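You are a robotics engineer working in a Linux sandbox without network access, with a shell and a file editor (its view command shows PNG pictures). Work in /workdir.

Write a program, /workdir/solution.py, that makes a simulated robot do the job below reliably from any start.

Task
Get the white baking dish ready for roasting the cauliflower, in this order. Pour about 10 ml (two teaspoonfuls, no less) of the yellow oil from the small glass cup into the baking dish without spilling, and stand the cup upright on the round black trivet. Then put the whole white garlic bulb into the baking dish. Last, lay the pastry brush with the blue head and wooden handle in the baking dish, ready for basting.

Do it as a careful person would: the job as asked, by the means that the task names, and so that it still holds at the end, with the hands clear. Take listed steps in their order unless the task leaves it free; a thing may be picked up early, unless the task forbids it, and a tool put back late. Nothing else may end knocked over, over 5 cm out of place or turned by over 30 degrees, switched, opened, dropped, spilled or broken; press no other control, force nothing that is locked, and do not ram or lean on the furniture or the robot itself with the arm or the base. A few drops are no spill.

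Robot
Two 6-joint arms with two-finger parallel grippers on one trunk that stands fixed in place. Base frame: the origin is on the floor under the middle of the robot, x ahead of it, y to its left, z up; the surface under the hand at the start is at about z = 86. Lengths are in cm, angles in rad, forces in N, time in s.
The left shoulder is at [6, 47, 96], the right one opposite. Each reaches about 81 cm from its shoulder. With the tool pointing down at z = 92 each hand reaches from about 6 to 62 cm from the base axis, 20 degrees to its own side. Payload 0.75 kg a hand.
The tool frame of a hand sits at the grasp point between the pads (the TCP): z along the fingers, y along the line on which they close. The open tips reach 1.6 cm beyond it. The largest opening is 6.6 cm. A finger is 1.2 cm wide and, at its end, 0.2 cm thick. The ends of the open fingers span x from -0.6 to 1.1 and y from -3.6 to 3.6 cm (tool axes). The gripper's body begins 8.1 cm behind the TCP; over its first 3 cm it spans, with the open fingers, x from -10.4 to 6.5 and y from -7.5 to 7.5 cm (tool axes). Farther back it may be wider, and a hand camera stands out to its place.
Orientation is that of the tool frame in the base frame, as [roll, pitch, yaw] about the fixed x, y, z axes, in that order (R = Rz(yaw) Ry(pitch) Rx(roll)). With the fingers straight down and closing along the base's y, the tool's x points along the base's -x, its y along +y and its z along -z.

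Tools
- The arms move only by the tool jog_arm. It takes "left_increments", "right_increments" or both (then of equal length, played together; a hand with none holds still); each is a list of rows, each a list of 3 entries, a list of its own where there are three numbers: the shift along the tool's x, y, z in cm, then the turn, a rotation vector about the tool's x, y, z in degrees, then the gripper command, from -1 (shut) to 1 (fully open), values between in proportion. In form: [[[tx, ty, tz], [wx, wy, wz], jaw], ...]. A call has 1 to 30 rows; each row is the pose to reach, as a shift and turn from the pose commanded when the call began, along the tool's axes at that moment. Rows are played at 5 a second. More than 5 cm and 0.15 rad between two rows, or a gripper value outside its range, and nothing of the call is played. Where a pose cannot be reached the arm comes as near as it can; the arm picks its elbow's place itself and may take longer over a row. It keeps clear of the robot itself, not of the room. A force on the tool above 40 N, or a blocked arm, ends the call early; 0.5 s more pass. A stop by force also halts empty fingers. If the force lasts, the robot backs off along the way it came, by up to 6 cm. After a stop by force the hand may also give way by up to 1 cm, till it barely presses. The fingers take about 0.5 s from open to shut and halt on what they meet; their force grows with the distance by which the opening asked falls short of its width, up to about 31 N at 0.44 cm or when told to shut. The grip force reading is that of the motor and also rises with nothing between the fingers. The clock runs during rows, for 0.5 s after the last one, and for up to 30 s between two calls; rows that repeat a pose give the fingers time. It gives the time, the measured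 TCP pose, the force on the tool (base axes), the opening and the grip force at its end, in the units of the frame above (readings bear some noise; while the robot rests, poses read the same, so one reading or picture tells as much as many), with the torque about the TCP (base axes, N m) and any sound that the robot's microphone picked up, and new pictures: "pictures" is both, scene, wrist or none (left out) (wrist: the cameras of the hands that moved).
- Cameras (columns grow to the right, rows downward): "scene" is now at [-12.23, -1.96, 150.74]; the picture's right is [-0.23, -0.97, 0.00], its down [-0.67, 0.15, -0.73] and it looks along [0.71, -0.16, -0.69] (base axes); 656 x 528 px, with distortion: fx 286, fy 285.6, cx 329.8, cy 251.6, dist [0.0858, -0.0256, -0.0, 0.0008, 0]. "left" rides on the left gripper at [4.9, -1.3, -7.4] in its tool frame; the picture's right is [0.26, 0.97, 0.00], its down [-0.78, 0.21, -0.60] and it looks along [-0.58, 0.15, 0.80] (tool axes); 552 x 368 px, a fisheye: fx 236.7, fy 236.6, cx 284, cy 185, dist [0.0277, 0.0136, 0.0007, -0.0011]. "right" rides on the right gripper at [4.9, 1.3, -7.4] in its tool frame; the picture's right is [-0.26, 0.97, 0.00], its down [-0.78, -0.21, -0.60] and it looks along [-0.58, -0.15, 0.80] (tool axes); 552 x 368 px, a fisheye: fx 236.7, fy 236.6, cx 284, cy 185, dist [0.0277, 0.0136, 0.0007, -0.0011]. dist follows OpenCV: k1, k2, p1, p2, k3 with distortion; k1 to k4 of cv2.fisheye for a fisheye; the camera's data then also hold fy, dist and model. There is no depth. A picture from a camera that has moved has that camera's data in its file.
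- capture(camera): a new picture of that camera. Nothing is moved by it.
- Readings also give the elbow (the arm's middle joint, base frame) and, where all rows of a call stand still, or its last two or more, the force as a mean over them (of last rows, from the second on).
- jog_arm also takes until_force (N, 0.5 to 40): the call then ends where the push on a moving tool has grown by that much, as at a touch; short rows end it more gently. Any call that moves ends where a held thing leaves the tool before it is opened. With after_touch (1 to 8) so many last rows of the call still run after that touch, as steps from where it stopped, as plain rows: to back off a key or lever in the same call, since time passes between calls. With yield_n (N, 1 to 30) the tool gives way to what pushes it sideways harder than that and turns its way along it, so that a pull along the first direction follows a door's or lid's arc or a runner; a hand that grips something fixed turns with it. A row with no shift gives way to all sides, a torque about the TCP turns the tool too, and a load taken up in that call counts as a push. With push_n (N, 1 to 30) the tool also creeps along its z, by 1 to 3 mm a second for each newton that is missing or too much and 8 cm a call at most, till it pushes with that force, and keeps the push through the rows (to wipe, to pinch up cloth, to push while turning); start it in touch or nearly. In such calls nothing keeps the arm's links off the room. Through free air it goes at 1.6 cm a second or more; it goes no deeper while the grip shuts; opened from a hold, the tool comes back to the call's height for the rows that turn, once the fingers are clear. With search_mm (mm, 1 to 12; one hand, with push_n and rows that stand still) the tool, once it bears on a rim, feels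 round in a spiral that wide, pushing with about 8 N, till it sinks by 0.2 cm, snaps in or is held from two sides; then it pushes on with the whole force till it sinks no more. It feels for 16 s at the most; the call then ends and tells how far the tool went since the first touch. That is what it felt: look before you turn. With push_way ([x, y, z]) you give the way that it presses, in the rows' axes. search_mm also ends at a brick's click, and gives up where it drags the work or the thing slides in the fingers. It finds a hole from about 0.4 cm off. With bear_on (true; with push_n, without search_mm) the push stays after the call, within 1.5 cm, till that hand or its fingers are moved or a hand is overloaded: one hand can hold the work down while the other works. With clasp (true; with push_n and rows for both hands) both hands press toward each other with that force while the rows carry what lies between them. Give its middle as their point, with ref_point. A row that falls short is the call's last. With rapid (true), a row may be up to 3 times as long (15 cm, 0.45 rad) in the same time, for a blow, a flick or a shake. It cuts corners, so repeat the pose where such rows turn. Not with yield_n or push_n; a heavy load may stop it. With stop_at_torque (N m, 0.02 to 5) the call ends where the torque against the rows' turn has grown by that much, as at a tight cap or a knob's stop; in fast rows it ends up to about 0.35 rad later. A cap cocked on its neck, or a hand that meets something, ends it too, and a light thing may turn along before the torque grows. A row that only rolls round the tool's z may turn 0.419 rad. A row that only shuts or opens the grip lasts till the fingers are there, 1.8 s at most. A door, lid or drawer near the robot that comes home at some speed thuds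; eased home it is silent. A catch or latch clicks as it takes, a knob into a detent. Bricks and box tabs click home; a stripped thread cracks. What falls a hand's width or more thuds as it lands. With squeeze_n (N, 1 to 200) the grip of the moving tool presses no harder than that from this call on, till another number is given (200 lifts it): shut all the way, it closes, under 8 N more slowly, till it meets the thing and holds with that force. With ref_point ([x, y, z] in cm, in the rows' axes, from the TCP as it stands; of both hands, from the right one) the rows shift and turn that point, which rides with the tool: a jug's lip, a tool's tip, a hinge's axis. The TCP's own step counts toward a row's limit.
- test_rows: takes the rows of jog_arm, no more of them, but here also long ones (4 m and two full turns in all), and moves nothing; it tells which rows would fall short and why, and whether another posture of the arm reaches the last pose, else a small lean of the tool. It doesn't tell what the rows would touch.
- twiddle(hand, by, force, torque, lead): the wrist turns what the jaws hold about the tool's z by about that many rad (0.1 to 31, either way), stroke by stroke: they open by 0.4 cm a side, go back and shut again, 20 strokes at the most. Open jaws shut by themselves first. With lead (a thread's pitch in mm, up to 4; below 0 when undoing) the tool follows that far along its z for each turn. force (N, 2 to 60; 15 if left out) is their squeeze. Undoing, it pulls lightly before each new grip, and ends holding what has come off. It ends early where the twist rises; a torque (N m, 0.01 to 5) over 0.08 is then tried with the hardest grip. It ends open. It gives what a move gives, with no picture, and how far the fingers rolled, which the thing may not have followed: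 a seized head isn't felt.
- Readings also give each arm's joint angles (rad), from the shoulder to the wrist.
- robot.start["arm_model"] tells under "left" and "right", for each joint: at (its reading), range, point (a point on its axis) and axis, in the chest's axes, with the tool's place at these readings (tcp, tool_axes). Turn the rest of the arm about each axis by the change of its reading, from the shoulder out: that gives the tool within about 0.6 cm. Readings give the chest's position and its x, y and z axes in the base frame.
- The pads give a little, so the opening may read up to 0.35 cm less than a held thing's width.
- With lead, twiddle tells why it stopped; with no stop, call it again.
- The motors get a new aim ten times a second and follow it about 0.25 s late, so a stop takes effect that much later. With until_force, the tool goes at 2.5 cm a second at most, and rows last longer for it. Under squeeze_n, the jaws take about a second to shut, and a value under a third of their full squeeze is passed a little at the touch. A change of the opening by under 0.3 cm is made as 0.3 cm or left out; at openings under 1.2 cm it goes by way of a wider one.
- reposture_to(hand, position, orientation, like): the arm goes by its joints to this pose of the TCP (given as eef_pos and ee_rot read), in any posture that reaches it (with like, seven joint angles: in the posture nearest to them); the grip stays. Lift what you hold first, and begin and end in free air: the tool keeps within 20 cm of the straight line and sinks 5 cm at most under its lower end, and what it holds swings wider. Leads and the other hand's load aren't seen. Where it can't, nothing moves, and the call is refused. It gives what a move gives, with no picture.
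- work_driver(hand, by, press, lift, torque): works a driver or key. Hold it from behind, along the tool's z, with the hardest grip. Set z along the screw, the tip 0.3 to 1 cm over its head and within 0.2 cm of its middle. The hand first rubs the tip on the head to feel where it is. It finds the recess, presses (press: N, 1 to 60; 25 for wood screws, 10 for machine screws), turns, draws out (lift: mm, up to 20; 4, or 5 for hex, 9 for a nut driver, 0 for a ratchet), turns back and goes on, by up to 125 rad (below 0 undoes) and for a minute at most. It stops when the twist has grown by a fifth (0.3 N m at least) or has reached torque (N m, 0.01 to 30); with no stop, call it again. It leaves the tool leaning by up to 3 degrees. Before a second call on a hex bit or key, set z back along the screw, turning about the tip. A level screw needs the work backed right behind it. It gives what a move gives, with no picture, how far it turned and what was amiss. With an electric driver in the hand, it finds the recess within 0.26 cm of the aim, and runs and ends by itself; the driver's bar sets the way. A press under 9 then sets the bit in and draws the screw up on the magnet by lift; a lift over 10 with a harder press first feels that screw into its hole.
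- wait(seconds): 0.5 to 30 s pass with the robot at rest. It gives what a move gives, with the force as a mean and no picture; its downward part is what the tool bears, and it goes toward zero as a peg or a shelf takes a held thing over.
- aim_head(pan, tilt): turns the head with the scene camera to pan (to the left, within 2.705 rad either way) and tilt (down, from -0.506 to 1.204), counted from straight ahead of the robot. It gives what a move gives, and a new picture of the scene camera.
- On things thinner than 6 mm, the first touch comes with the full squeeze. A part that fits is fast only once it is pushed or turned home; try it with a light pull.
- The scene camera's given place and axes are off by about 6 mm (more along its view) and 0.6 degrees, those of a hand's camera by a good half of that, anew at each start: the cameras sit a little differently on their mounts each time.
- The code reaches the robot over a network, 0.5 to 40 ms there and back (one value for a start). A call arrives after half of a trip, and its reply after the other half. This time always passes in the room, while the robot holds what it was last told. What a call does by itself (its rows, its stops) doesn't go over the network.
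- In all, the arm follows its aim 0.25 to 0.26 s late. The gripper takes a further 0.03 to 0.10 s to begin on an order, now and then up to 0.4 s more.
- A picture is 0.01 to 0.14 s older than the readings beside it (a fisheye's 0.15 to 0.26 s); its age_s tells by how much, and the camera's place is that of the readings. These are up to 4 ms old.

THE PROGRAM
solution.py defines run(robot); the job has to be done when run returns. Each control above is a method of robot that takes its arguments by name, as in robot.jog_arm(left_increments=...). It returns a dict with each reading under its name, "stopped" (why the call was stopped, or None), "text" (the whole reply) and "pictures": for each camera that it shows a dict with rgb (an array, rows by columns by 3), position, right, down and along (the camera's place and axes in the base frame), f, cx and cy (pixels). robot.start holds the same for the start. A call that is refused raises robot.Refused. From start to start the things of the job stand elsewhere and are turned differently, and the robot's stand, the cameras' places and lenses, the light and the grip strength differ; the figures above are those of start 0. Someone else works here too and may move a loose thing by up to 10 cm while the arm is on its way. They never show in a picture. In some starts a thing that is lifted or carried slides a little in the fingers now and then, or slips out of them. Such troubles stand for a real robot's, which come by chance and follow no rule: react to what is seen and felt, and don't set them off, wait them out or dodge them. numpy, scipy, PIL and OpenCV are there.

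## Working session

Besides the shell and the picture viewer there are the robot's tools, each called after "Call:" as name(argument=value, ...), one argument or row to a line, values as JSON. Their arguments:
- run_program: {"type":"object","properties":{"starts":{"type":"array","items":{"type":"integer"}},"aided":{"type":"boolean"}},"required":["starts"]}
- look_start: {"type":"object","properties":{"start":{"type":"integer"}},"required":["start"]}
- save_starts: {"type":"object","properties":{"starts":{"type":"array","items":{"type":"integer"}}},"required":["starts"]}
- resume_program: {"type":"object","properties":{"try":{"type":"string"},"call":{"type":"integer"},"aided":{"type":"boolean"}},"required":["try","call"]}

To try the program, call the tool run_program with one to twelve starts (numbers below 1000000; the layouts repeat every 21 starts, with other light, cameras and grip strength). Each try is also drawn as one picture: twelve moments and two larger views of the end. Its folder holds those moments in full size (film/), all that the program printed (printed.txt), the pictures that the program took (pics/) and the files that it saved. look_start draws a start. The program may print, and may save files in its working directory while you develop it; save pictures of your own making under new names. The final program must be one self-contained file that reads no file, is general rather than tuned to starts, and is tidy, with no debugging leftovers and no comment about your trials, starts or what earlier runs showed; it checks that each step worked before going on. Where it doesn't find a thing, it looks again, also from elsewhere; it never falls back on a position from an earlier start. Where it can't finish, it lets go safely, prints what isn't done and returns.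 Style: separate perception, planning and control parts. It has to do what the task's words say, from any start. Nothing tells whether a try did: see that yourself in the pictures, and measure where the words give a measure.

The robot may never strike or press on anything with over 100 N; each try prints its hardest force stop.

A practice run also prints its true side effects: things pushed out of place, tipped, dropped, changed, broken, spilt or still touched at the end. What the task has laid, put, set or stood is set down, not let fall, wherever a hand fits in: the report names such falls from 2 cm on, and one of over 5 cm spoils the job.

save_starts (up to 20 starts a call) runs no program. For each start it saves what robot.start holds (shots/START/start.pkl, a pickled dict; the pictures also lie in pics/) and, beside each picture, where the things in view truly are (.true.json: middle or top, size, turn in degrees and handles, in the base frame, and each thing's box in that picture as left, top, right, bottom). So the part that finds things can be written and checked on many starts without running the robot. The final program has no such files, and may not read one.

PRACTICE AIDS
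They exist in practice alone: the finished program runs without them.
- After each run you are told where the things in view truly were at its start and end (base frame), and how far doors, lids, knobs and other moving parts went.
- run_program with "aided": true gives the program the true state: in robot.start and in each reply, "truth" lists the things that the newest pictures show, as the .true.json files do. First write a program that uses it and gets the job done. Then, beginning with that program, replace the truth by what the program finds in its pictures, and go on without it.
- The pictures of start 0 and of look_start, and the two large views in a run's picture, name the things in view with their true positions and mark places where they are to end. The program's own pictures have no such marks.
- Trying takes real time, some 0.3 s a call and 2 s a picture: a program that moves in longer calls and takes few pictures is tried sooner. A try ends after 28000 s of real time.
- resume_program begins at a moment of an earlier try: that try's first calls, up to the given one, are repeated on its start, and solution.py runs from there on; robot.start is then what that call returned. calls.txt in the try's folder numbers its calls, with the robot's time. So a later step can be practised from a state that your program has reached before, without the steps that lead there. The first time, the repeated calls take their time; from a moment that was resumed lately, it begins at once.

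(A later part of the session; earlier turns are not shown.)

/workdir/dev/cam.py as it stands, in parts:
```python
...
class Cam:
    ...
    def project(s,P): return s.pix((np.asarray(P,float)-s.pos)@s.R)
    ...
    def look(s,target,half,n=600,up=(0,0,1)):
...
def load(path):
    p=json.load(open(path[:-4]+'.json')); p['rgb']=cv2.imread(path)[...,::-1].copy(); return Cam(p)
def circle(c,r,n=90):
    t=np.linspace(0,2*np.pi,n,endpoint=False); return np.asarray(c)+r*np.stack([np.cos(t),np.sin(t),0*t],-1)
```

Call:
run_program(
  starts=[0,2,6],
)

```text
start 0: the program ran to its end; ended at 68 s after 32 calls; force stops 0; side effects: none; picture: runs/005_start0/film.png
truly, at the start (base frame, cm): glass oil cup middle [78.0, -29.3, 88.2], turned 175.0 degrees; baking dish middle [35.4, -1.8, 88.7], turned -171.0 degrees; trivet middle [35.0, -48.8, 86.9], turned 35.0 degrees; garlic bulb middle [34.1, -29.1, 88.6], turned 96.0 degrees; pastry brush middle [46.0, 23.8, 86.6], turned -42.0 degrees; hot plate dial middle [59.4, 50.5, 89.2], turned to -0.0 degrees (shut 0.0, open -240.0); seasoning dish middle [58.2, -26.8, 87.2], turned -91.0 degrees; pepper dish middle [58.8, -14.8, 87.2], turned -90.0 degrees
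truly, at the end (base frame, cm): glass oil cup middle [78.0, -29.3, 88.2], turned 175.0 degrees; baking dish middle [35.4, -1.8, 88.7], turned -171.0 degrees; trivet middle [35.0, -48.8, 86.9], turned 35.0 degrees; garlic bulb middle [34.1, -29.1, 88.6], turned 96.0 degrees; pastry brush middle [46.0, 23.8, 86.6], turned -42.0 degrees; seasoning dish middle [58.2, -26.8, 87.2], turned -91.0 degrees; hot plate dial middle [59.4, 50.5, 89.2], turned to -0.0 degrees (shut 0.0, open -240.0); teaspoon middle [57.5, -63.0, 86.7], turned -86.0 degrees; pepper dish middle [58.8, -14.8, 87.2], turned -90.0 degrees; garlic dish middle [77.6, -38.7, 87.2], turned -93.0 degrees
truly, parts that move: hot plate dial turns from 0 (shut) to -240 (open) degrees: -0 at the start, -0 to -0 on the way, -0 at the end
.05 -1.37] [-0.04  1.67 -0.62] F [7.5, 2.0, -3.9] w 6.6 0.2 q [0.326, -0.042, 0.0, 1.777, 0.435, 1.168, -0.243] None t 33.0
move right [ 40.87 -43.95 100.  ] err [0.12 0.36 0.29] [ 0.54 -0.07  0.66] F [13.2, -0.3, 2.0] w 6.6 0.1 q [-0.086, -0.367, 0.0, 2.318, 0.607, 0.599, -0.492] None t 34.9
move right [ 34.19 -36.74 103.  ] err [-0.12 -0.44  0.49] [-0.1  -1.22 -0.42] F [-9.4, -5.5, -7.5] w 6.6 0.0 q [0.344, -0.211, 0.0, 1.887, -0.009, 1.449, 1.396] None t 37.9
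move right [ 33.19 -34.32 103.  ] err [-0.09  0.02  0.06] [ 0.    0.02 -0.23] F [-8.2, -4.8, -5.2] w 6.6 0.1 q [0.438, -0.19, 0.0, 1.88, -0.002, 1.454, -1.042] None t 42.6
move right [ 40.47 -40.92 112.  ] err [0.01 0.06 0.05] [ 0.11 -0.1   0.81] F [-14.0, -2.2, -9.7] w 6.6 0.1 q [0.176, -0.012, 0.0, 1.384, 0.002, 1.768, -0.014] None t 45.5
move left [ 37.72  32.21 108.  ] err [-0.53  0.07 -0.1 ] [0.46 0.1  0.21] F [-10.7, 6.2, -5.0] w 6.6 0.0 q [0.443, -0.044, 0.0, 1.559, -0.007, 1.632, 0.009] None t 47.0
move left [ 42.37  26.   100.  ] err [0.23 0.01 0.02] [0.22 0.2  0.  ] F [-12.8, 7.5, -4.1] w 6.6 0.0 q [0.522, 0.227, 0.0, 1.475, -0.002, 1.445, -0.002] None t 48.6
move left [ 45.47  32.64 100.  ] err [ 0.25 -0.21 -0.39] [-0.2  -0.11 -0.28] F [-3.2, 1.0, -1.8] w 6.6 0.0 q [0.351, 0.227, 0.0, 1.485, 0.002, 1.426, -0.878] None t 50.5
move left [ 40.64  27.   100.  ] err [ 0.18  0.06 -0.52] [ 0.55  0.93 -0.2 ] F [15.4, -8.3, 1.2] w 6.6 0.1 q [0.52, 0.169, 0.0, 1.573, 0.0, 1.417, 0.866] None t 53.8
move left [ 42.77  16.15 104.  ] err [-0.26  0.17  0.96] [-0.38 -0.95  0.21] F [-15.6, 14.1, -9.5] w 6.6 0.0 q [0.702, 0.415, 0.0, 1.025, -0.005, 1.684, 0.005] None t 56.3
move left [ 41.36  11.64 104.  ] err [ 0.09 -0.44 -1.53] [1.35 0.91 0.07] F [15.0, -15.8, 5.4] w 6.6 0.1 q [0.792, 0.346, 0.0, 1.236, -0.007, 1.326, 0.009] None t 57.7
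move left [ 37.72  32.21 102.  ] err [0.16 0.13 0.51] [-0.98 -0.21 -0.68] F [12.8, -5.9, 1.9] w 6.6 0.0 q [0.422, -0.028, 0.0, 1.721, 0.016, 1.438, 1.541] None t 61.4
move left [ 37.72  32.21 102.  ] err [-0.47  0.26  0.51] [-0.58 -0.79  1.13] F [-12.2, 7.4, -6.6] w 6.6 0.0 q [0.431, 0.119, 0.0, 1.559, 0.007, 1.709, 0.014] None t 64.7
move left [ 37.72  32.21 102.  ] err [ 0.33 -0.12 -0.59] [ 0.53  1.21 -0.48] F [13.3, -5.0, 3.4] w 6.6 0.0 q [0.435, -0.209, 0.0, 1.99, 0.003, 1.035, -0.014] None t 66.6
move left [ 34.19  36.74 112.  ] err [-0.77 -0.02  0.43] [-0.9  -1.5  -0.49] F [-10.3, 2.3, -10.6] w 6.6 0.1 q [0.356, -0.22, 0.0, 1.595, 0.005, 1.738, -0.003] None t 68.4

start 2: the program ran to its end; ended at 69 s after 32 calls; force stops 0; side effects: none; picture: runs/005_start2/film.png
truly, at the start (base frame, cm): glass oil cup middle [73.3, -22.0, 88.2], turned -168.0 degrees; baking dish middle [33.3, -1.5, 88.7], turned -101.0 degrees; trivet middle [39.5, -45.3, 86.9], turned -45.0 degrees; garlic bulb middle [37.6, -23.1, 88.6], turned -83.0 degrees; pastry brush middle [39.5, 22.9, 86.6], turned -163.0 degrees; hot plate dial middle [59.4, 55.5, 89.2], turned to -0.0 degrees (shut 0.0, open -240.0); seasoning dish middle [58.2, -21.8, 87.2], turned -91.0 degrees; steel pot middle [73.5, 58.5, 99.9], turned -90.0 degrees; pepper dish middle [58.8, -9.8, 87.2], turned -90.0 degrees; hot plate middle [73.4, 58.5, 89.7], turned -90.0 degrees
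truly, at the end (base frame, cm): glass oil cup middle [73.3, -22.0, 88.2], turned -168.0 degrees; baking dish middle [33.3, -1.5, 88.7], turned -101.0 degrees; trivet middle [39.5, -45.3, 86.9], turned -45.0 degrees; garlic bulb middle [37.6, -23.1, 88.6], turned -83.0 degrees; pastry brush middle [39.5, 22.9, 86.6], turned -163.0 degrees; seasoning dish middle [58.2, -21.8, 87.2], turned -91.0 degrees; teaspoon middle [57.5, -58.0, 86.7], turned -86.0 degrees; hot plate dial middle [59.4, 55.5, 89.2], turned to -0.0 degrees (shut 0.0, open -240.0); small mixing bowl middle [72.5, -58.5, 89.9], turned -90.0 degrees; pepper dish middle [58.8, -9.8, 87.2], turned -90.0 degrees
truly, parts that move: hot plate dial turns from 0 (shut) to -240 (open) degrees: -0 at the start, -0 to -0 on the way, -0 at the end
-0.04 -1.53] [-0.69  2.21 -0.23] F [2.4, 0.3, -8.6] w 6.6 0.1 q [0.332, -0.038, 0.0, 1.773, 0.426, 1.18, -0.237] None t 33.3
move right [ 40.87 -43.95 100.  ] err [0.14 0.33 0.55] [ 0.97 -0.54  0.2 ] F [13.8, -3.5, 2.1] w 6.6 0.0 q [-0.089, -0.374, 0.0, 2.32, 0.614, 0.595, -0.489] None t 35.3
move right [ 34.19 -36.74 103.  ] err [-0.27 -0.29  0.2 ] [-0.33 -1.03 -0.02] F [-10.7, -4.9, -7.2] w 6.6 0.0 q [0.351, -0.211, 0.0, 1.897, -0.01, 1.442, 1.398] None t 38.2
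move right [ 33.19 -34.32 103.  ] err [0.1  0.   0.01] [-0.12 -0.01 -0.28] F [-9.0, -4.0, -5.2] w 6.6 0.1 q [0.436, -0.185, 0.0, 1.876, -0.002, 1.45, -1.042] None t 43.0
move right [ 40.47 -40.92 112.  ] err [-0.14  0.24  0.09] [0.2  0.04 0.58] F [-13.6, -2.7, -10.5] w 6.6 0.0 q [0.18, -0.014, 0.0, 1.384, 0.003, 1.773, -0.005] None t 45.9
move left [ 37.72  32.21 108.  ] err [-0.35  0.19  0.26] [0.13 0.07 0.21] F [-12.6, 6.7, -10.5] w 6.6 0.0 q [0.436, -0.04, 0.0, 1.545, -0.002, 1.641, 0.003] None t 47.5
move left [ 42.37  26.   100.  ] err [ 0.17 -0.03  0.19] [ 0.12 -0.2   0.  ] F [-15.5, 8.7, -4.3] w 6.6 0.0 q [0.525, 0.22, 0.0, 1.478, -0.003, 1.443, 0.002] None t 49.0
move left [ 45.47  32.64 100.  ] err [ 0.23 -0.43  0.13] [-0.36 -0.53 -0.22] F [7.4, -3.3, 5.3] w 6.6 0.1 q [0.356, 0.222, 0.0, 1.478, 0.002, 1.433, -0.871] None t 51.0
move left [ 40.64  27.   100.  ] err [ 0.25  0.17 -0.89] [ 0.87  1.41 -0.21] F [14.3, -7.0, 2.1] w 6.6 0.0 q [0.517, 0.18, 0.0, 1.573, 0.0, 1.419, 0.862] None t 54.3
move left [ 42.77  16.15 104.  ] err [-0.28  0.32  0.97] [-0.36 -1.12  0.67] F [-17.4, 16.3, -10.9] w 6.6 0.1 q [0.7, 0.412, 0.0, 1.031, -0.007, 1.681, 0.012] None t 56.9
move left [ 41.36  11.64 104.  ] err [ 0.16 -0.43 -1.62] [ 1.27  1.14 -0.28] F [15.6, -15.7, 5.4] w 6.6 0.0 q [0.791, 0.349, 0.0, 1.234, -0.002, 1.328, 0.0] None t 58.2
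move left [ 37.72  32.21 102.  ] err [ 0.15 -0.12  0.48] [-1.02 -0.82 -0.5 ] F [14.6, -7.3, 2.4] w 6.6 0.1 q [0.431, -0.031, 0.0, 1.726, 0.012, 1.426, 1.553] None t 62.0
move left [ 37.72  32.21 102.  ] err [-0.45  0.45  0.52] [-0.59 -0.41  0.71] F [-15.2, 7.3, -7.8] w 6.6 0.0 q [0.426, 0.12, 0.0, 1.557, 0.007, 1.716, 0.0] None t 65.4
move left [ 37.72  32.21 102.  ] err [ 0.33 -0.19 -0.31] [ 0.43  1.   -0.14] F [13.6, -4.4, 4.9] w 6.6 0.1 q [0.436, -0.211, 0.0, 1.983, 0.0, 1.04, -0.002] None t 67.3
move left [ 34.19  36.74 112.  ] err [-0.51  0.15  0.15] [-0.72 -1.02 -0.32] F [-12.2, 2.5, -11.8] w 6.6 0.0 q [0.346, -0.209, 0.0, 1.595, 0.005, 1.737, -0.009] None t 68.9

start 6: the program ran to its end; ended at 68 s after 32 calls; force stops 0; side effects: none; picture: runs/005_start6/film.png
truly, at the start (base frame, cm): glass oil cup middle [77.2, -23.5, 88.2], turned 100.0 degrees; baking dish middle [35.4, -1.2, 88.7], turned 0.0 degrees; trivet middle [32.6, -44.8, 86.9], turned 13.0 degrees; garlic bulb middle [32.0, -21.3, 88.6], turned -163.0 degrees; pastry brush middle [30.7, 30.9, 86.6], turned 6.0 degrees; hot plate dial middle [59.4, 55.5, 89.2], turned to -0.0 degrees (shut 0.0, open -240.0); seasoning dish middle [58.2, -21.8, 87.2], turned -91.0 degrees; steel pot middle [73.5, 58.5, 99.9], turned -90.0 degrees; pepper dish middle [58.8, -9.8, 87.2], turned -90.0 degrees; hot plate middle [73.4, 58.5, 89.7], turned -90.0 degrees
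truly, at the end (base frame, cm): glass oil cup middle [77.2, -23.5, 88.2], turned 100.0 degrees; baking dish middle [35.4, -1.2, 88.7], turned 0.0 degrees; trivet middle [32.6, -44.8, 86.9], turned 13.0 degrees; garlic bulb middle [32.0, -21.3, 88.6], turned -163.0 degrees; pastry brush middle [30.7, 30.9, 86.6], turned 6.0 degrees; seasoning dish middle [58.2, -21.8, 87.2], turned -91.0 degrees; teaspoon middle [57.5, -58.0, 86.7], turned -86.0 degrees; hot plate dial middle [59.4, 55.5, 89.2], turned to -0.0 degrees (shut 0.0, open -240.0); small mixing bowl middle [72.5, -58.5, 89.9], turned -90.0 degrees; pepper dish middle [58.8, -9.8, 87.2], turned -90.0 degrees
truly, parts that move: hot plate dial turns from 0 (shut) to -240 (open) degrees: -0 at the start, -0 to -0 on the way, -0 at the end
 2.16 -0.48] F [3.4, 0.8, -8.1] w 6.59 0.1 q [0.326, -0.037, 0.0, 1.778, 0.431, 1.171, -0.244] None t 32.8
move right [ 40.87 -43.95 100.  ] err [0.06 0.25 0.66] [ 0.94 -0.13  0.41] F [12.7, -0.3, 2.6] w 6.59 0.0 q [-0.093, -0.374, 0.0, 2.313, 0.606, 0.611, -0.485] None t 34.8
move right [ 34.19 -36.74 103.  ] err [-0.17 -0.12  0.33] [-0.33 -1.82  0.22] F [-10.4, -3.8, -6.9] w 6.59 0.0 q [0.358, -0.215, 0.0, 1.895, -0.016, 1.433, 1.403] None t 37.5
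move right [ 33.19 -34.32 103.  ] err [ 0.02 -0.02  0.07] [-0.23 -0.   -0.8 ] F [-9.1, -5.2, -4.9] w 6.59 0.0 q [0.436, -0.188, 0.0, 1.878, -0.003, 1.454, -1.033] None t 42.2
move right [ 40.47 -40.92 112.  ] err [-0.01  0.23 -0.08] [0.24 0.45 0.8 ] F [-13.5, -2.0, -9.7] w 6.59 0.1 q [0.178, -0.005, 0.0, 1.381, 0.005, 1.775, -0.01] None t 45.2
move left [ 37.72  32.21 108.  ] err [-0.58  0.06  0.38] [ 0.24 -0.24  0.1 ] F [-9.2, 5.8, -6.9] w 6.59 0.0 q [0.445, -0.049, 0.0, 1.548, -0.005, 1.639, 0.009] None t 46.7
move left [ 42.37  26.   100.  ] err [0.27 0.11 0.17] [ 0.09 -0.25  0.  ] F [-11.9, 8.3, -2.6] w 6.59 0.1 q [0.52, 0.222, 0.0, 1.478, -0.003, 1.442, -0.003] None t 48.2
move left [ 45.47  32.64 100.  ] err [ 0.15 -0.33 -0.02] [-0.13 -0.14  0.12] F [4.2, -2.5, 5.4] w 6.59 0.0 q [0.354, 0.223, 0.0, 1.482, 0.0, 1.433, -0.866] None t 50.2
move left [ 40.64  27.   100.  ] err [ 0.18  0.19 -1.18] [ 0.79  1.45 -0.1 ] F [14.2, -7.8, 2.6] w 6.59 0.1 q [0.517, 0.178, 0.0, 1.583, 0.002, 1.408, 0.862] None t 53.5
move left [ 42.77  16.15 104.  ] err [-0.47  0.2   1.19] [-0.42 -1.44 -0.02] F [-15.0, 12.3, -9.4] w 6.59 0.2 q [0.705, 0.405, 0.0, 1.035, -0.01, 1.679, 0.005] None t 56.1
move left [ 41.36  11.64 104.  ] err [ 0.19 -0.28 -1.55] [ 1.31  1.35 -0.02] F [16.0, -15.2, 5.9] w 6.59 0.0 q [0.787, 0.349, 0.0, 1.23, 0.0, 1.333, 0.0] None t 57.4
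move left [ 37.72  32.21 102.  ] err [ 0.26 -0.13  0.18] [-1.21 -0.42 -0.5 ] F [12.9, -7.5, 1.8] w 6.59 0.0 q [0.428, -0.023, 0.0, 1.728, 0.017, 1.422, 1.55] None t 61.1
move left [ 37.72  32.21 102.  ] err [-0.36  0.3   0.68] [-0.51 -0.89  0.75] F [-12.2, 6.3, -7.2] w 6.59 0.0 q [0.431, 0.12, 0.0, 1.55, 0.003, 1.716, 0.007] None t 64.5
move left [ 37.72  32.21 102.  ] err [ 0.18 -0.07 -0.51] [ 0.54  1.08 -0.18] F [10.4, -4.4, 2.6] w 6.59 0.1 q [0.435, -0.215, 0.0, 1.993, 0.003, 1.035, -0.007] None t 66.4
move left [ 34.19  36.74 112.  ] err [-0.47  0.09  0.25] [-0.75 -1.43 -0.43] F [-10.8, 2.5, -9.6] w 6.59 0.0 q [0.349, -0.211, 0.0, 1.593, 0.003, 1.733, -0.007] None t 68.2
```

```bash
cd /workdir; cat > dev/kin.py <<'E'
from cam import *
def rv(v): return Rot.from_rotvec(v).as_matrix()
def rpy(r): return Rot.from_euler('xyz',r).as_matrix()
J=[0,1,3,4,5,6]
class Kin:
    def __init__(s,start,hand):
        m=start['arm_model'][hand]; s.at=np.array(m['at'])[J]; s.pt=np.array(m['point'])[J]+start['chest position']; s.ax=np.array(m['axis'])[J]
        s.ax/=np.linalg.norm(s.ax,axis=1,keepdims=True)
        s.tcp=np.array(m['tcp'])+start['chest position']; u,_,vt=np.linalg.svd(np.array(m['tool_axes']).T); s.R=u@vt
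        s.rng=np.array(m['range'])[J]
    def chain(s,q):
        R=np.eye(3);t=np.zeros(3);P=[];A=[]
        for i in range(6):
            P.append(R@s.pt[i]+t);A.append(R@s.ax[i])
            Ri=rv(s.ax[i]*(q[i]-s.at[i])); t=R@(s.pt[i]-Ri@s.pt[i])+t; R=R@Ri
        return R@s.tcp+t,R@s.R,np.array(P),np.array(A)
    def fk(s,q): return s.chain(q)[:2]
E
cat > dev/t.py <<'E'
from kin import *
import sys
log=pickle.load(open('../runs/005_start0/log.pkl','rb'))
st=log[0][1]
k={h:Kin(st,h) for h in ('left','right')}
for tag,r in log[1:]:
    q=np.array(r[tag+'_joint angles'])[J]; p,R=k[tag].fk(q); p0=np.array(r[tag+'_eef_pos']);R0=rpy(r[tag+'_ee_rot'])
    c=Cam(r['pictures'][tag])
    print(tag,p-p0,np.degrees(Rot.from_matrix(R@R0.T).as_rotvec()),R0.T@(c.pos-p0),np.degrees(Rot.from_matrix(R0.T@c.R).as_rotvec()))
ims=[]
gx,gy=np.meshgrid(np.arange(110,10,-0.25),np.arange(50,-80,-0.25),indexing='ij')
P=np.stack([gx,gy,0*gx+86],-1)
for c in [Cam(st['pictures']['scene'])]+[Cam(r['pictures'][t]) for t,r in log[1:12]]:
    m=c.project(P).astype(np.float32); ims.append(cv2.remap(c.rgb,m[...,0],m[...,1],cv2.INTER_LINEAR))
cv2.imwrite('v.png',np.vstack([np.hstack(ims[i:i+4]) for i in (0,4,8)])[...,::-1])
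E
cd dev; python3 t.py | sed -n '1~3p'
```

```text
left [-0.03  0.01  0.04] [ 0.03 -0.03  0.02] [ 4.8  -1.33 -7.3 ] [-31.18 -24.    72.39]
right [ 0.    0.   -0.01] [-0.03  0.03 -0.02] [ 4.83  1.31 -7.4 ] [-25.7  -33.43 100.81]
right [-0.03  0.04 -0.02] [ 0.04 -0.01  0.06] [ 4.84  1.31 -7.41] [-25.72 -33.47 100.75]
right [ 0.   -0.04 -0.05] [-0.07  0.08 -0.05] [ 4.82  1.32 -7.42] [-25.66 -33.41 100.73]
right [ 0.04 -0.07 -0.01] [-0.09 -0.    0.02] [ 4.82  1.29 -7.39] [-25.74 -33.34 100.77]
right [ 0.01 -0.07  0.02] [-0.02  0.03 -0.04] [ 4.83  1.3  -7.38] [-25.71 -33.4  100.75]
right [-0.02  0.01 -0.  ] [ 0.05 -0.03  0.08] [ 4.87  1.31 -7.38] [-25.81 -33.34 100.77]
right [ 0.01  0.02 -0.04] [ 0.03 -0.02  0.06] [ 4.86  1.32 -7.39] [-25.7  -33.43 100.76]
left [ 0.01 -0.04  0.08] [-0.01 -0.06 -0.08] [ 4.76 -1.26 -7.34] [-31.13 -23.98  72.47]
left [ 0.05  0.01 -0.04] [-0.05  0.01  0.1 ] [ 4.8  -1.3  -7.26] [-31.24 -24.02  72.43]
left [-0.03 -0.04 -0.02] [ 0.09 -0.07 -0.12] [ 4.79 -1.34 -7.26] [-31.25 -24.    72.46]
```

View /workdir/dev/v.png

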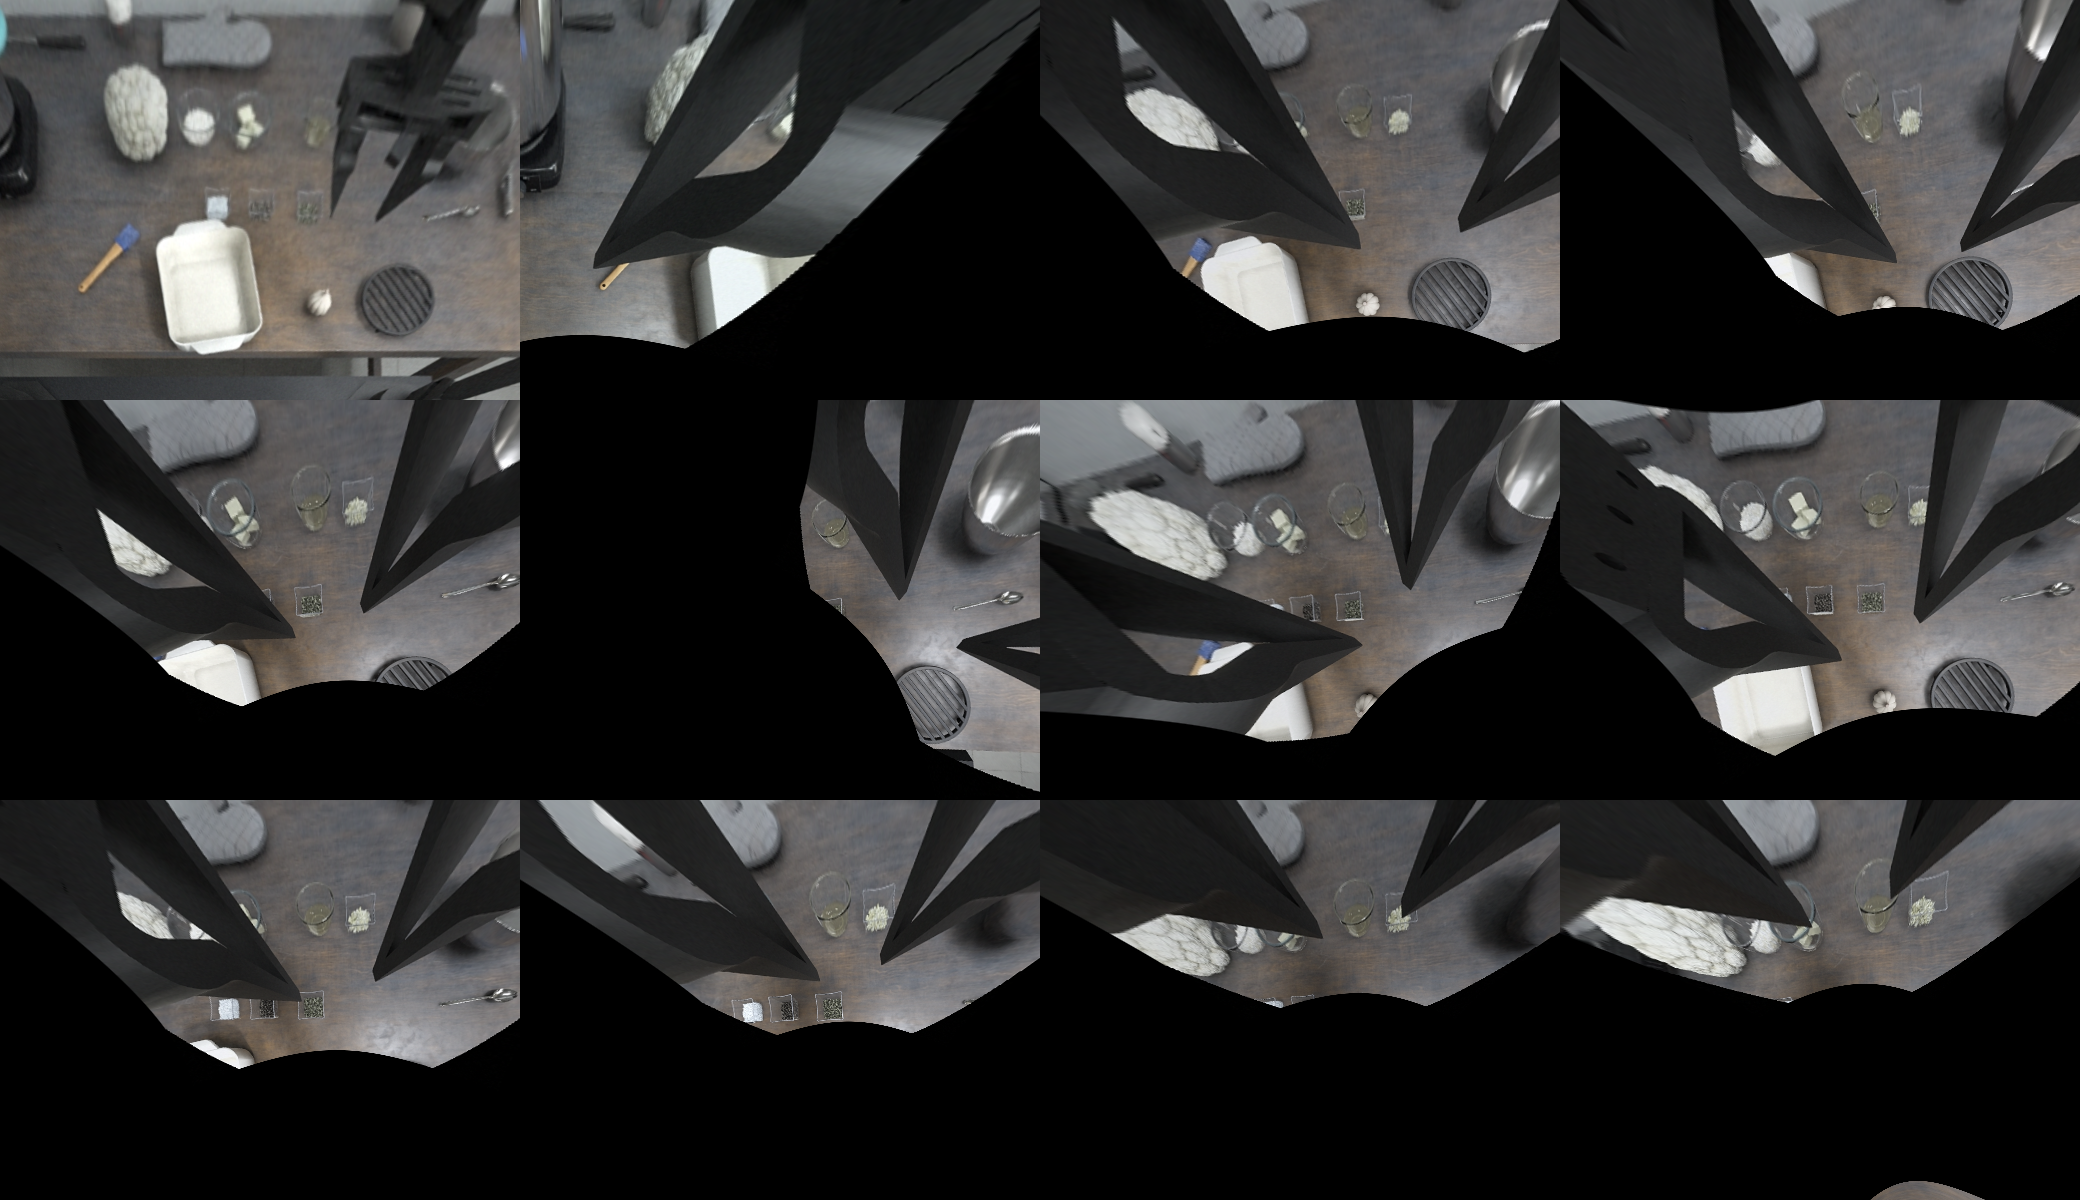

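```bash
cd /workdir/dev; cat > ba.py <<'E'
from kin import *
import sys,copy
from scipy.optimize import least_squares
from scipy.sparse import lil_matrix
RES=0.15; X1,Y1=100,60
gx,gy=np.meshgrid(np.arange(X1,22,-RES),np.arange(Y1,-75,-RES),indexing='ij')
PL=np.stack([gx,gy,0*gx+86],-1)
def valid(c):
    g=cv2.GaussianBlur(c.rgb.astype(np.float32).mean(2),(0,0),1.5)
    m=(g>52)&(g<175)
    return cv2.erode(m.astype(np.uint8),np.ones((7,7),np.uint8))
def ortho(c):
    m=c.project(PL).astype(np.float32)
    l=np.log(c.rgb.astype(np.float32)+8)
    im=cv2.remap(l.mean(2),m[...,0],m[...,1],cv2.INTER_LINEAR)
    ok=cv2.remap(valid(c),m[...,0],m[...,1],cv2.INTER_NEAREST).astype(np.float32)
    d=PL-c.pos; L=np.linalg.norm(d,axis=-1); foot=L/c.fx/np.sqrt(np.abs(d[...,2])/L)
    ok*=(foot<(0.5 if not c.fish else 0.26))&(np.abs(d[...,2])/L>0.33)
    b=lambda x,s: cv2.GaussianBlur(x*ok,(0,0),s)/(cv2.GaussianBlur(ok,(0,0),s)+1e-4)
    hp=(b(im,1.0)-b(im,5))*ok
    return np.clip(hp,-.08,.08),ok
def match(a,b,S,H=14,step=16):
    (A,oa),(B,ob)=a,b; k=np.ones((2*H+1,)*2,np.uint8)
    ea=cv2.erode(oa,k)*cv2.erode(ob,np.ones((H,H),np.uint8)); out=[]
    for i in range(H+S,A.shape[0]-H-S,step):
        for j in range(H+S,A.shape[1]-H-S,step):
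            if not ea[i,j]: continue
            r=cv2.matchTemplate(B[i-H-S:i+H+S+1,j-H-S:j+H+S+1],A[i-H:i+H+1,j-H:j+H+1],cv2.TM_CCORR_NORMED)
            _,v,_,(x,y)=cv2.minMaxLoc(r)
            if v<0.55 or not(0<x<2*S and 0<y<2*S): continue
            dx=0.5*(r[y,x-1]-r[y,x+1])/(r[y,x-1]-2*v+r[y,x+1]);dy=0.5*(r[y-1,x]-r[y+1,x])/(r[y-1,x]-2*v+r[y+1,x])
            out.append([i,j,i+y-S+dy,j+x-S+dx])
    out=np.array(out)
    if len(out)<12: return None
    Hm,inl=cv2.findHomography(out[:,:2],out[:,2:],cv2.RANSAC,1.5)
    if Hm is None or inl.sum()<10: return None
    out=out[inl[:,0]>0]
    w=lambda ij: np.stack([X1-ij[:,0]*RES,Y1-ij[:,1]*RES,0*ij[:,0]+86],-1)
    return w(out[:,:2]),w(out[:,2:])
if __name__=='__main__':
    run=sys.argv[1]
    log=pickle.load(open(f'../runs/{run}/log.pkl','rb')); st=log[0][1]
    views=[('scene',st),('right',st)]+log[1:]
    c0=[Cam(r['pictures'][t]) for t,r in views]; cams=copy.deepcopy(c0); n=len(cams); x=np.zeros((n,6))
    for it,S in enumerate([28,16,8,5]):
        O=[ortho(c) for c in cams]; M=[]
        for i in range(n):
            for j in range(i+1,n):
                if (O[i][1]*O[j][1]).sum()<6000: continue
                m=match(O[i],O[j],S,step=16 if it else 22)
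                if m is None: continue
                M.append((i,j,((m[0]-cams[i].pos)@cams[i].R),((m[1]-cams[j].pos)@cams[j].R)))
        I=np.concatenate([[m[0]]*len(m[2]) for m in M]);Jx=np.concatenate([[m[1]]*len(m[2]) for m in M]);A=np.concatenate([m[2] for m in M]);B=np.concatenate([m[3] for m in M])
        P0=np.array([c.pos for c in c0]);R0=np.array([c.R for c in c0])
        W=np.tile([1/1.5]*3+[1/.1]*3,(n,1))*0.3; W[0]=[1/.5]*3+[1/.008]*3
        def res(v):
            v=v.reshape(n,6); P=P0+v[:,:3]; R=Rot.from_rotvec(v[:,3:]).as_matrix()@R0
            def hit(I,A):
                d=np.einsum('nij,nj->ni',R[I],A); return (P[I]+d*((86-P[I,2])/d[:,2])[:,None])[:,:2]
            e=(hit(I,A)-hit(Jx,B))/0.08
            sc=np.sqrt(np.linalg.norm(A,axis=1)*np.linalg.norm(B,axis=1))
            def rng(I,A):
                d=np.einsum('nij,nj->ni',R[I],A); return (86-P[I,2])/d[:,2]
            e=e/np.sqrt(np.abs(rng(I,A)*rng(Jx,B)))[:,None]
            return np.concatenate([e.ravel(),(v*W).ravel()])
        Sp=lil_matrix((2*len(I)+6*n,6*n),dtype=int)
        for k in range(6):
            for o in (0,1): Sp[2*np.arange(len(I))+o,6*I+k]=1; Sp[2*np.arange(len(I))+o,6*Jx+k]=1
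        Sp[2*len(I)+np.arange(6*n),np.arange(6*n)]=1
        from scipy.optimize._numdiff import approx_derivative,group_columns
        Sp=Sp.tocsr(); g=group_columns(Sp); v=x.ravel().copy()
        for k in range(12):
            r=res(v); Jm=approx_derivative(res,v,method='2-point',sparsity=(Sp,g),f0=r)
            w=1/(1+(r/max(1.5,12/(k+1) if it<2 else 0))**2); w[2*len(I):]=1
            Jw=Jm.multiply(w[:,None]).tocsr(); v-=np.linalg.solve((Jw.T@Jm).toarray(),Jw.T@r)
        x=v.reshape(n,6); print(it,len(M),len(I),np.median(np.abs(res(v)[:2*len(I)]))*0.08,flush=True)
        for c,b,v in zip(cams,c0,x): c.pos=b.pos+v[:3]; c.R=rv(v[3:])@b.R
    cnt=np.bincount(np.concatenate([I,Jx]),minlength=n)
    out=[]
    for (t,r),c,b,v,k in zip(views,cams,c0,x,cnt):
        if t=='scene': print(t,v[:3],np.degrees(v[3:]),k); continue
        p=np.array(r[t+'_eef_pos']);R=rpy(r[t+'_ee_rot']); pt=c.pos+rv(v[3:])@(p-b.pos)
        print(t[0],np.array(r[t+'_joint angles'])[J],'dtcp',pt-p,'drot',np.degrees(v[3:]),'tool',R.T@np.degrees(v[3:]),k)
        out.append((t,np.array(r[t+'_joint angles'])[J],b.pos,b.R,c.pos,c.R,k))
    pickle.dump((st['arm_model'],st['chest position'],out),open(f'ba_{run}.pkl','wb'))
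E
time python3 ba.py 005_start0
```

```text
0 203 6573 0.023425877404657812
1 247 15116 0.017018149000866307
2 244 15168 0.0167597370554908
3 243 15176 0.016530488527172805
scene [-0.16  0.11 -0.12] [-0.03 -0.81  0.07] 2357
r [ 0.85 -0.05  1.3  -0.    1.91  0.85] dtcp [ 0.17  0.04 -0.39] drot [ 3.36  3.99 -1.86] tool [-3.36  4.01  1.82] 647
l [ 0.17 -0.18  1.57  0.    1.76  0.  ] dtcp [ 0.17 -0.5  -0.14] drot [1.14 0.29 1.83] tool [-1.07  0.48 -1.84] 1006
r [ 0.17 -0.02  1.39  0.01  1.77  0.  ] dtcp [ 0.48  0.56 -0.4 ] drot [ 5.14  1.38 -2.42] tool [-5.31  0.46  2.4 ] 1478
r [ 0.17 -0.01  1.77  0.    1.37 -0.01] dtcp [ 0.54  0.59 -0.27] drot [ 5.21  1.28 -4.34] tool [-5.3   0.35  4.4 ] 1190
r [ 0.35  0.3   1.28 -0.    1.56 -0.  ] dtcp [ 0.31  0.32 -0.26] drot [ 4.99  2.25 -3.46] tool [-5.48  0.42  3.43] 1335
r [0.01 0.33 1.23 0.   1.59 0.7 ] dtcp [ 0.48  0.17 -0.4 ] drot [ 5.46  0.4  -3.32] tool [-3.97  3.76  3.33] 809
r [ 0.17  0.33  1.23  0.    1.59 -0.69] dtcp [ 0.29  0.54 -0.3 ] drot [ 5.06  1.44 -3.37] tool [-4.41 -2.93  3.33] 1263
r [ 0.44  0.59  0.65 -0.01  2.16 -0.01] dtcp [ 0.31 -0.06 -0.37] drot [ 4.08  2.42 -1.78] tool [-5.02  0.45  0.52] 1368
r [ 0.26  0.65  0.66 -0.    1.84 -0.  ] dtcp [ 0.32  0.12 -0.31] drot [ 4.96  1.75 -2.14] tool [-5.27  0.39  2.09] 972
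r [0.26 0.56 1.03 0.   1.32 0.  ] dtcp [ 0.37  0.02 -0.2 ] drot [ 5.6   1.9  -3.44] tool [-4.97  0.39  4.69] 718
r [0.26 0.56 1.   0.   1.14 0.  ] dtcp [ 0.42 -0.2  -0.17] drot [ 6.07  1.97 -3.08] tool [-4.42  0.33  5.53] 817
r [ 0.35  0.56  1.14 -0.    0.83  0.  ] dtcp [ 0.56 -0.57 -0.06] drot [ 6.18  2.53 -3.52] tool [-3.4   0.29  6.73] 693
r [ 0.26  0.56  1.24  0.01  0.56 -0.01] dtcp [ 0.61 -0.95 -0.04] drot [ 6.47  2.03 -3.78] tool [-2.11  0.22  7.47] 407
r [ 0.33  0.56  1.26 -0.45  0.58  0.26] dtcp [ 0.5  -1.08 -0.45] drot [ 6.46  2.04 -4.05] tool [-2.05  1.39  7.5 ] 432
r [ 0.19  0.49  1.36  0.46  0.56 -0.27] dtcp [ 0.83 -0.97  0.33] drot [ 6.45  2.   -3.83] tool [-2.22 -0.74  7.4 ] 533
r [ 0.54  0.06  1.84 -0.57  0.51  0.39] dtcp [ 0.61 -0.92 -0.45] drot [ 5.98  3.1  -4.43] tool [-1.68  1.51  7.74] 794
r [ 0.93  0.05  1.83 -1.09  0.94  0.56] dtcp [0. 0. 0.] drot [0. 0. 0.] tool [0. 0. 0.] 0
r [ 0.32  0.08  1.8   1.08  0.93 -0.56] dtcp [ 1.4  -0.59  1.21] drot [ 5.54  3.3  -3.42] tool [-3.5  -2.83  5.74] 138
r [ 0.33 -0.04  1.78  0.43  1.17 -0.24] dtcp [0.75 0.29 0.53] drot [ 5.36  2.99 -3.7 ] tool [-4.73 -1.29  5.23] 742
r [-0.09 -0.37  2.32  0.61  0.6  -0.49] dtcp [ 1.11 -0.3   0.39] drot [ 6.37  0.32 -4.35] tool [-2.22 -1.47  7.25] 804
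r [ 0.34 -0.21  1.89 -0.01  1.45  1.4 ] dtcp [ 0.23  0.34 -0.45] drot [ 5.06  1.78 -3.97] tool [-0.9   5.21  4.07] 576
r [ 0.44 -0.19  1.88 -0.    1.45 -1.04] dtcp [-0.05  0.81 -0.21] drot [ 4.47  2.68 -4.03] tool [-3.08 -4.21  4.03] 930
r [ 0.18 -0.01  1.38  0.    1.77 -0.01] dtcp [ 0.49  0.55 -0.4 ] drot [ 5.16  1.35 -2.43] tool [-5.32  0.35  2.44] 1391
l [ 0.44 -0.04  1.56 -0.01  1.63  0.01] dtcp [ 0.24 -0.38 -0.14] drot [1.08 0.01 1.72] tool [-0.97  0.48 -1.72] 1185
l [ 0.52  0.23  1.48 -0.    1.45 -0.  ] dtcp [ 0.26 -0.29 -0.11] drot [ 1.01 -0.02  1.56] tool [-0.88  0.49 -1.57] 895
l [ 0.35  0.23  1.49  0.    1.43 -0.88] dtcp [-0.02 -0.54 -0.15] drot [0.48 0.33 1.58] tool [ 0.14  0.56 -1.58] 592
l [0.52 0.17 1.57 0.   1.42 0.87] dtcp [ 0.29 -0.11 -0.08] drot [1.62 0.1  1.52] tool [-1.54 -0.43 -1.55] 906
l [ 0.7   0.41  1.02 -0.01  1.68  0.01] dtcp [ 0.18 -0.18 -0.2 ] drot [ 0.9  -0.32  1.75] tool [-0.93  0.34 -1.73] 781
l [ 0.79  0.35  1.24 -0.01  1.33  0.01] dtcp [ 0.29 -0.16 -0.18] drot [ 0.57 -0.05  1.59] tool [-0.8   0.38 -1.44] 500
l [ 0.42 -0.03  1.72  0.02  1.44  1.54] dtcp [ 0.14 -0.05 -0.07] drot [1.78 0.73 1.54] tool [-1.41 -1.31 -1.55] 867
l [0.43 0.12 1.56 0.01 1.71 0.01] dtcp [ 0.26 -0.37 -0.06] drot [ 1.43 -0.04  1.48] tool [-0.93  0.53 -1.76] 1141
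l [ 0.43 -0.21  1.99  0.    1.03 -0.01] dtcp [ 0.26 -0.43 -0.12] drot [0.53 0.26 1.51] tool [-0.83  0.46 -1.31] 937
l [ 0.36 -0.22  1.59  0.01  1.74 -0.  ] dtcp [ 0.24 -0.37 -0.15] drot [0.97 0.17 1.8 ] tool [-0.9   0.49 -1.78] 1148
real	0m27.476s
user	0m26.910s
sys	0m0.908s
```

```bash
cd /workdir/dev; (python3 ba.py 005_start2 > ba2.txt &  python3 ba.py 005_start6 > ba6.txt; wait); cat > fitm.py <<'E'
from kin import *
from scipy.optimize import least_squares
import sys
def torque(k,q):
    p,R,P,A=k.chain(q)
    # crude masses
    pts=[(P[1]+P[2])/2,(P[2]+P[4])/2,(P[4]+p)/2]; ms=[0.8,0.8,0.9]; first=[1,2,4]
    t=np.zeros(6)
    for c,m,f in zip(pts,ms,first):
        for j in range(f+1): t[j]+=A[j]@np.cross((c-P[j])/100,[0,0,-9.8*m])
    return t
for run in ('005_start0','005_start2','005_start6'):
  am,ch,out=pickle.load(open(f'ba_{run}.pkl','rb'))
  for hand in ('right','left'):
    k=Kin({'arm_model':am,'chest position':ch},hand)
    D=[o for o in out if o[0]==hand and o[-1]>300]
    for flex in (0,1):
        def res(v,prior=True):
            r=[]
            for _,q,p0,R0,p1,R1,_ in D:
                p,R=k.fk(q); mp=R.T@(p0-p); mR=R.T@R0
                pt,Rt=k.fk(q+v[:6]+flex*v[16:22]*torque(k,q))
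                cp=pt+Rt@(mp+v[6:9]); cR=Rt@rv(v[9:12])@mR
                G=rv([0,0,v[14]]); cp=G@(cp-[50,0,86])*(1+v[15])+[50+v[12],v[13],86]; cR=G@cR
                r.append(np.r_[(cp-p1)/.05,np.degrees(Rot.from_matrix(cR@R1.T).as_rotvec())/.15])
            r=np.array(r)
            if not prior: return r*([.05]*3+[.15]*3)
            return np.r_[r.ravel(),v/np.r_[[.1]*6,[.25]*3,[.006]*3,.5,.5,.01,.01,[.01]*6]]
        s=least_squares(res,np.zeros(22),x_scale=np.r_[[.1]*6,[.25]*3,[.006]*3,.5,.5,.01,.01,[.01]*6]); v=s.x
        print(run,hand,'dq',np.degrees(v[:6]),'mount',v[6:9],np.degrees(v[9:12]),'glob',v[12:14],np.degrees(v[14:15]),round(v[15],3),'flex',np.degrees(v[16:22]),'\n   rms',np.sqrt((res(v,False)**2).mean(0)))
E
python3 fitm.py; grep scene ba2.txt ba6.txt
```

```text
005_start0 right dq [-1.81 -0.03  0.01  5.16  0.27  2.08] mount [-0.29  0.02  0.14] [-0.32  0.12 -0.  ] glob [-0.02 -0.46] [0.42] -0.01 flex [0. 0. 0. 0. 0. 0.] 
   rms [0.02 0.02 0.05 0.08 0.05 0.05]
005_start0 right dq [-1.82 -0.03  0.02  5.16  0.29  2.08] mount [-0.29  0.02  0.13] [-0.32  0.12 -0.  ] glob [-0.02 -0.47] [0.42] -0.01 flex [-0.    0.   -0.    0.12 -0.12  0.  ] 
   rms [0.02 0.02 0.05 0.08 0.05 0.05]
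005_start0 left dq [ 0.02  0.37 -0.71 -0.66  1.46  1.59] mount [-0.1  -0.06 -0.01] [-0.24 -0.65  0.01] glob [ 0.01 -0.11] [0.1] -0.013 flex [0. 0. 0. 0. 0. 0.] 
   rms [0.02 0.03 0.03 0.07 0.04 0.03]
005_start0 left dq [ 0.03  0.28 -1.14 -0.66  1.46  1.61] mount [-0.11 -0.06 -0.01] [-0.24 -0.64  0.01] glob [ 0.02 -0.11] [0.09] -0.013 flex [-0.    0.01  0.12  0.01 -0.19  0.  ] 
   rms [0.02 0.03 0.02 0.07 0.04 0.03]
005_start2 right dq [-0.13  0.13 -0.11 -0.38 -0.71  2.43] mount [-0.66  0.03  0.61] [-0.15 -0.03 -0.02] glob [-0.5  -0.26] [-0.27] -0.006 flex [0. 0. 0. 0. 0. 0.] 
   rms [0.03 0.03 0.04 0.07 0.08 0.07]
005_start2 right dq [-0.12  0.27  0.46 -0.38 -0.74  2.43] mount [-0.64  0.03  0.58] [-0.15 -0.05 -0.02] glob [-0.5  -0.25] [-0.28] -0.006 flex [-0.   -0.01 -0.15 -0.09  0.07  0.  ] 
   rms [0.03 0.02 0.04 0.07 0.08 0.07]
005_start2 left dq [-0.    0.15 -0.34  1.3  -0.97  1.71] mount [-0.48  0.17  0.39] [-0.21 -0.09 -0.01] glob [-0.18  0.09] [0.1] -0.009 flex [0. 0. 0. 0. 0. 0.] 
   rms [0.02 0.02 0.02 0.11 0.08 0.05]
005_start2 left dq [-0.01  0.21 -0.13  1.3  -1.    1.7 ] mount [-0.48  0.17  0.36] [-0.21 -0.09 -0.02] glob [-0.19  0.09] [0.11] -0.009 flex [ 0.   -0.01 -0.05 -0.01 -0.16  0.  ] 
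   rms [0.02 0.02 0.02 0.1  0.07 0.05]
005_start6 right dq [-1.28  0.06 -0.28  3.25  1.88  0.2 ] mount [ 0.59  0.35 -0.74] [-0.13  0.02 -0.03] glob [ 0.19 -0.14] [0.34] -0.007 flex [0. 0. 0. 0. 0. 0.] 
   rms [0.04 0.03 0.06 0.15 0.07 0.11]
005_start6 right dq [-1.3  -0.12 -0.57  3.24  1.91  0.19] mount [ 0.57  0.35 -0.74] [-0.13  0.02 -0.03] glob [ 0.2  -0.15] [0.35] -0.008 flex [ 0.    0.02  0.09  0.16 -0.15  0.  ] 
   rms [0.04 0.03 0.06 0.13 0.07 0.11]
005_start6 left dq [ 0.04 -0.1   0.05  0.34 -1.46  4.38] mount [-0.32 -0.28 -0.33] [-0.07 -0.    0.04] glob [-0.46  0.25] [0.24] -0.01 flex [0. 0. 0. 0. 0. 0.] 
   rms [0.02 0.03 0.03 0.05 0.05 0.05]
005_start6 left dq [ 0.1  -0.55 -0.12  0.35 -1.47  4.51] mount [-0.32 -0.29 -0.31] [-0.08  0.    0.04] glob [-0.38  0.23] [0.17] -0.01 flex [-0.    0.04  0.11 -0.   -0.04  0.  ] 
   rms [0.02 0.03 0.02 0.04 0.05 0.05]
ba2.txt:scene [-0.12  0.02  0.04] [ 0.36  0.36 -0.03] 2388
ba6.txt:scene [0.1  0.14 0.07] [-0.08 -0.37  0.1 ] 3496
```

```bash
cd /workdir/dev; cat > cal0.py <<'E'
from kin import *
CAL={0:{'right':([-1.81,-0.03,0.01,5.16,0.27,2.08],[-0.29,0.02,0.14],[-0.32,0.12,0]),'left':([0.02,0.37,-0.71,-0.66,1.46,1.59],[-0.1,-0.06,-0.01],[-0.24,-0.65,0.01])},
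2:{'right':([-0.13,0.13,-0.11,-0.38,-0.71,2.43],[-0.66,0.03,0.61],[-0.15,-0.03,-0.02]),'left':([0,0.15,-0.34,1.3,-0.97,1.71],[-0.48,0.17,0.39],[-0.21,-0.09,-0.01])},
6:{'right':([-1.28,0.06,-0.28,3.25,1.88,0.2],[0.59,0.35,-0.74],[-0.13,0.02,-0.03]),'left':([0.04,-0.1,0.05,0.34,-1.46,4.38],[-0.32,-0.28,-0.33],[-0.07,0,0.04])}}
def truecam(s,hand,r):
    st=pickle.load(open(f'../shots/{s}/start.pkl','rb')); k=Kin(st,hand); dq,mt,mr=CAL[s][hand]
    c=Cam(r['pictures'][hand]); q=np.array(r[hand+'_joint angles'])[J]
    p,R=k.fk(q); mp=R.T@(c.pos-p); mR=R.T@c.R
    pt,Rt=k.fk(q+np.radians(dq)); c.pos=pt+Rt@(mp+mt); c.R=Rt@rv(np.radians(mr))@mR; c.tcp=pt; c.tool=Rt
    return c
E
cat > t.py <<'E'
from cal0 import *
l4=pickle.load(open('../runs/004_start0/log.pkl','rb'));l5=pickle.load(open('../runs/005_start0/log.pkl','rb'))
V=[l4[3][1],l4[4][1],l4[5][1],l5[12][1],l5[13][1],l5[14][1]]
ims=[]
C=np.array([78.05,-29.35,86])
for r in V:
    c=truecam(0,'right',r); print(c.pos)
    im,to=c.look(C+[0,0,2.2],5,640)
    im=np.clip(im*1.5,0,255).astype(np.uint8)
    for rad,z,col in [(3.87,4.3,(255,0,0)),(1.75,.35,(0,0,255)),(3.05,2.0,(0,160,0))]:
        for p in to(circle(C+[0,0,z],rad,40)): cv2.circle(im,tuple(np.int32(np.round(p))),1,col,-1)
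    ims.append(im)
cv2.imwrite('v.png',np.vstack([np.hstack(ims[:3]),np.hstack(ims[3:])])[...,::-1])
E
python3 t.py
```

```text
[ 62.74 -32.25  99.18]
[ 61.38 -32.67  96.07]
[ 64.95 -31.55 103.79]
[ 59.86 -31.78  99.53]
[ 59.46 -31.59  98.74]
[ 57.96 -32.68 100.15]
```

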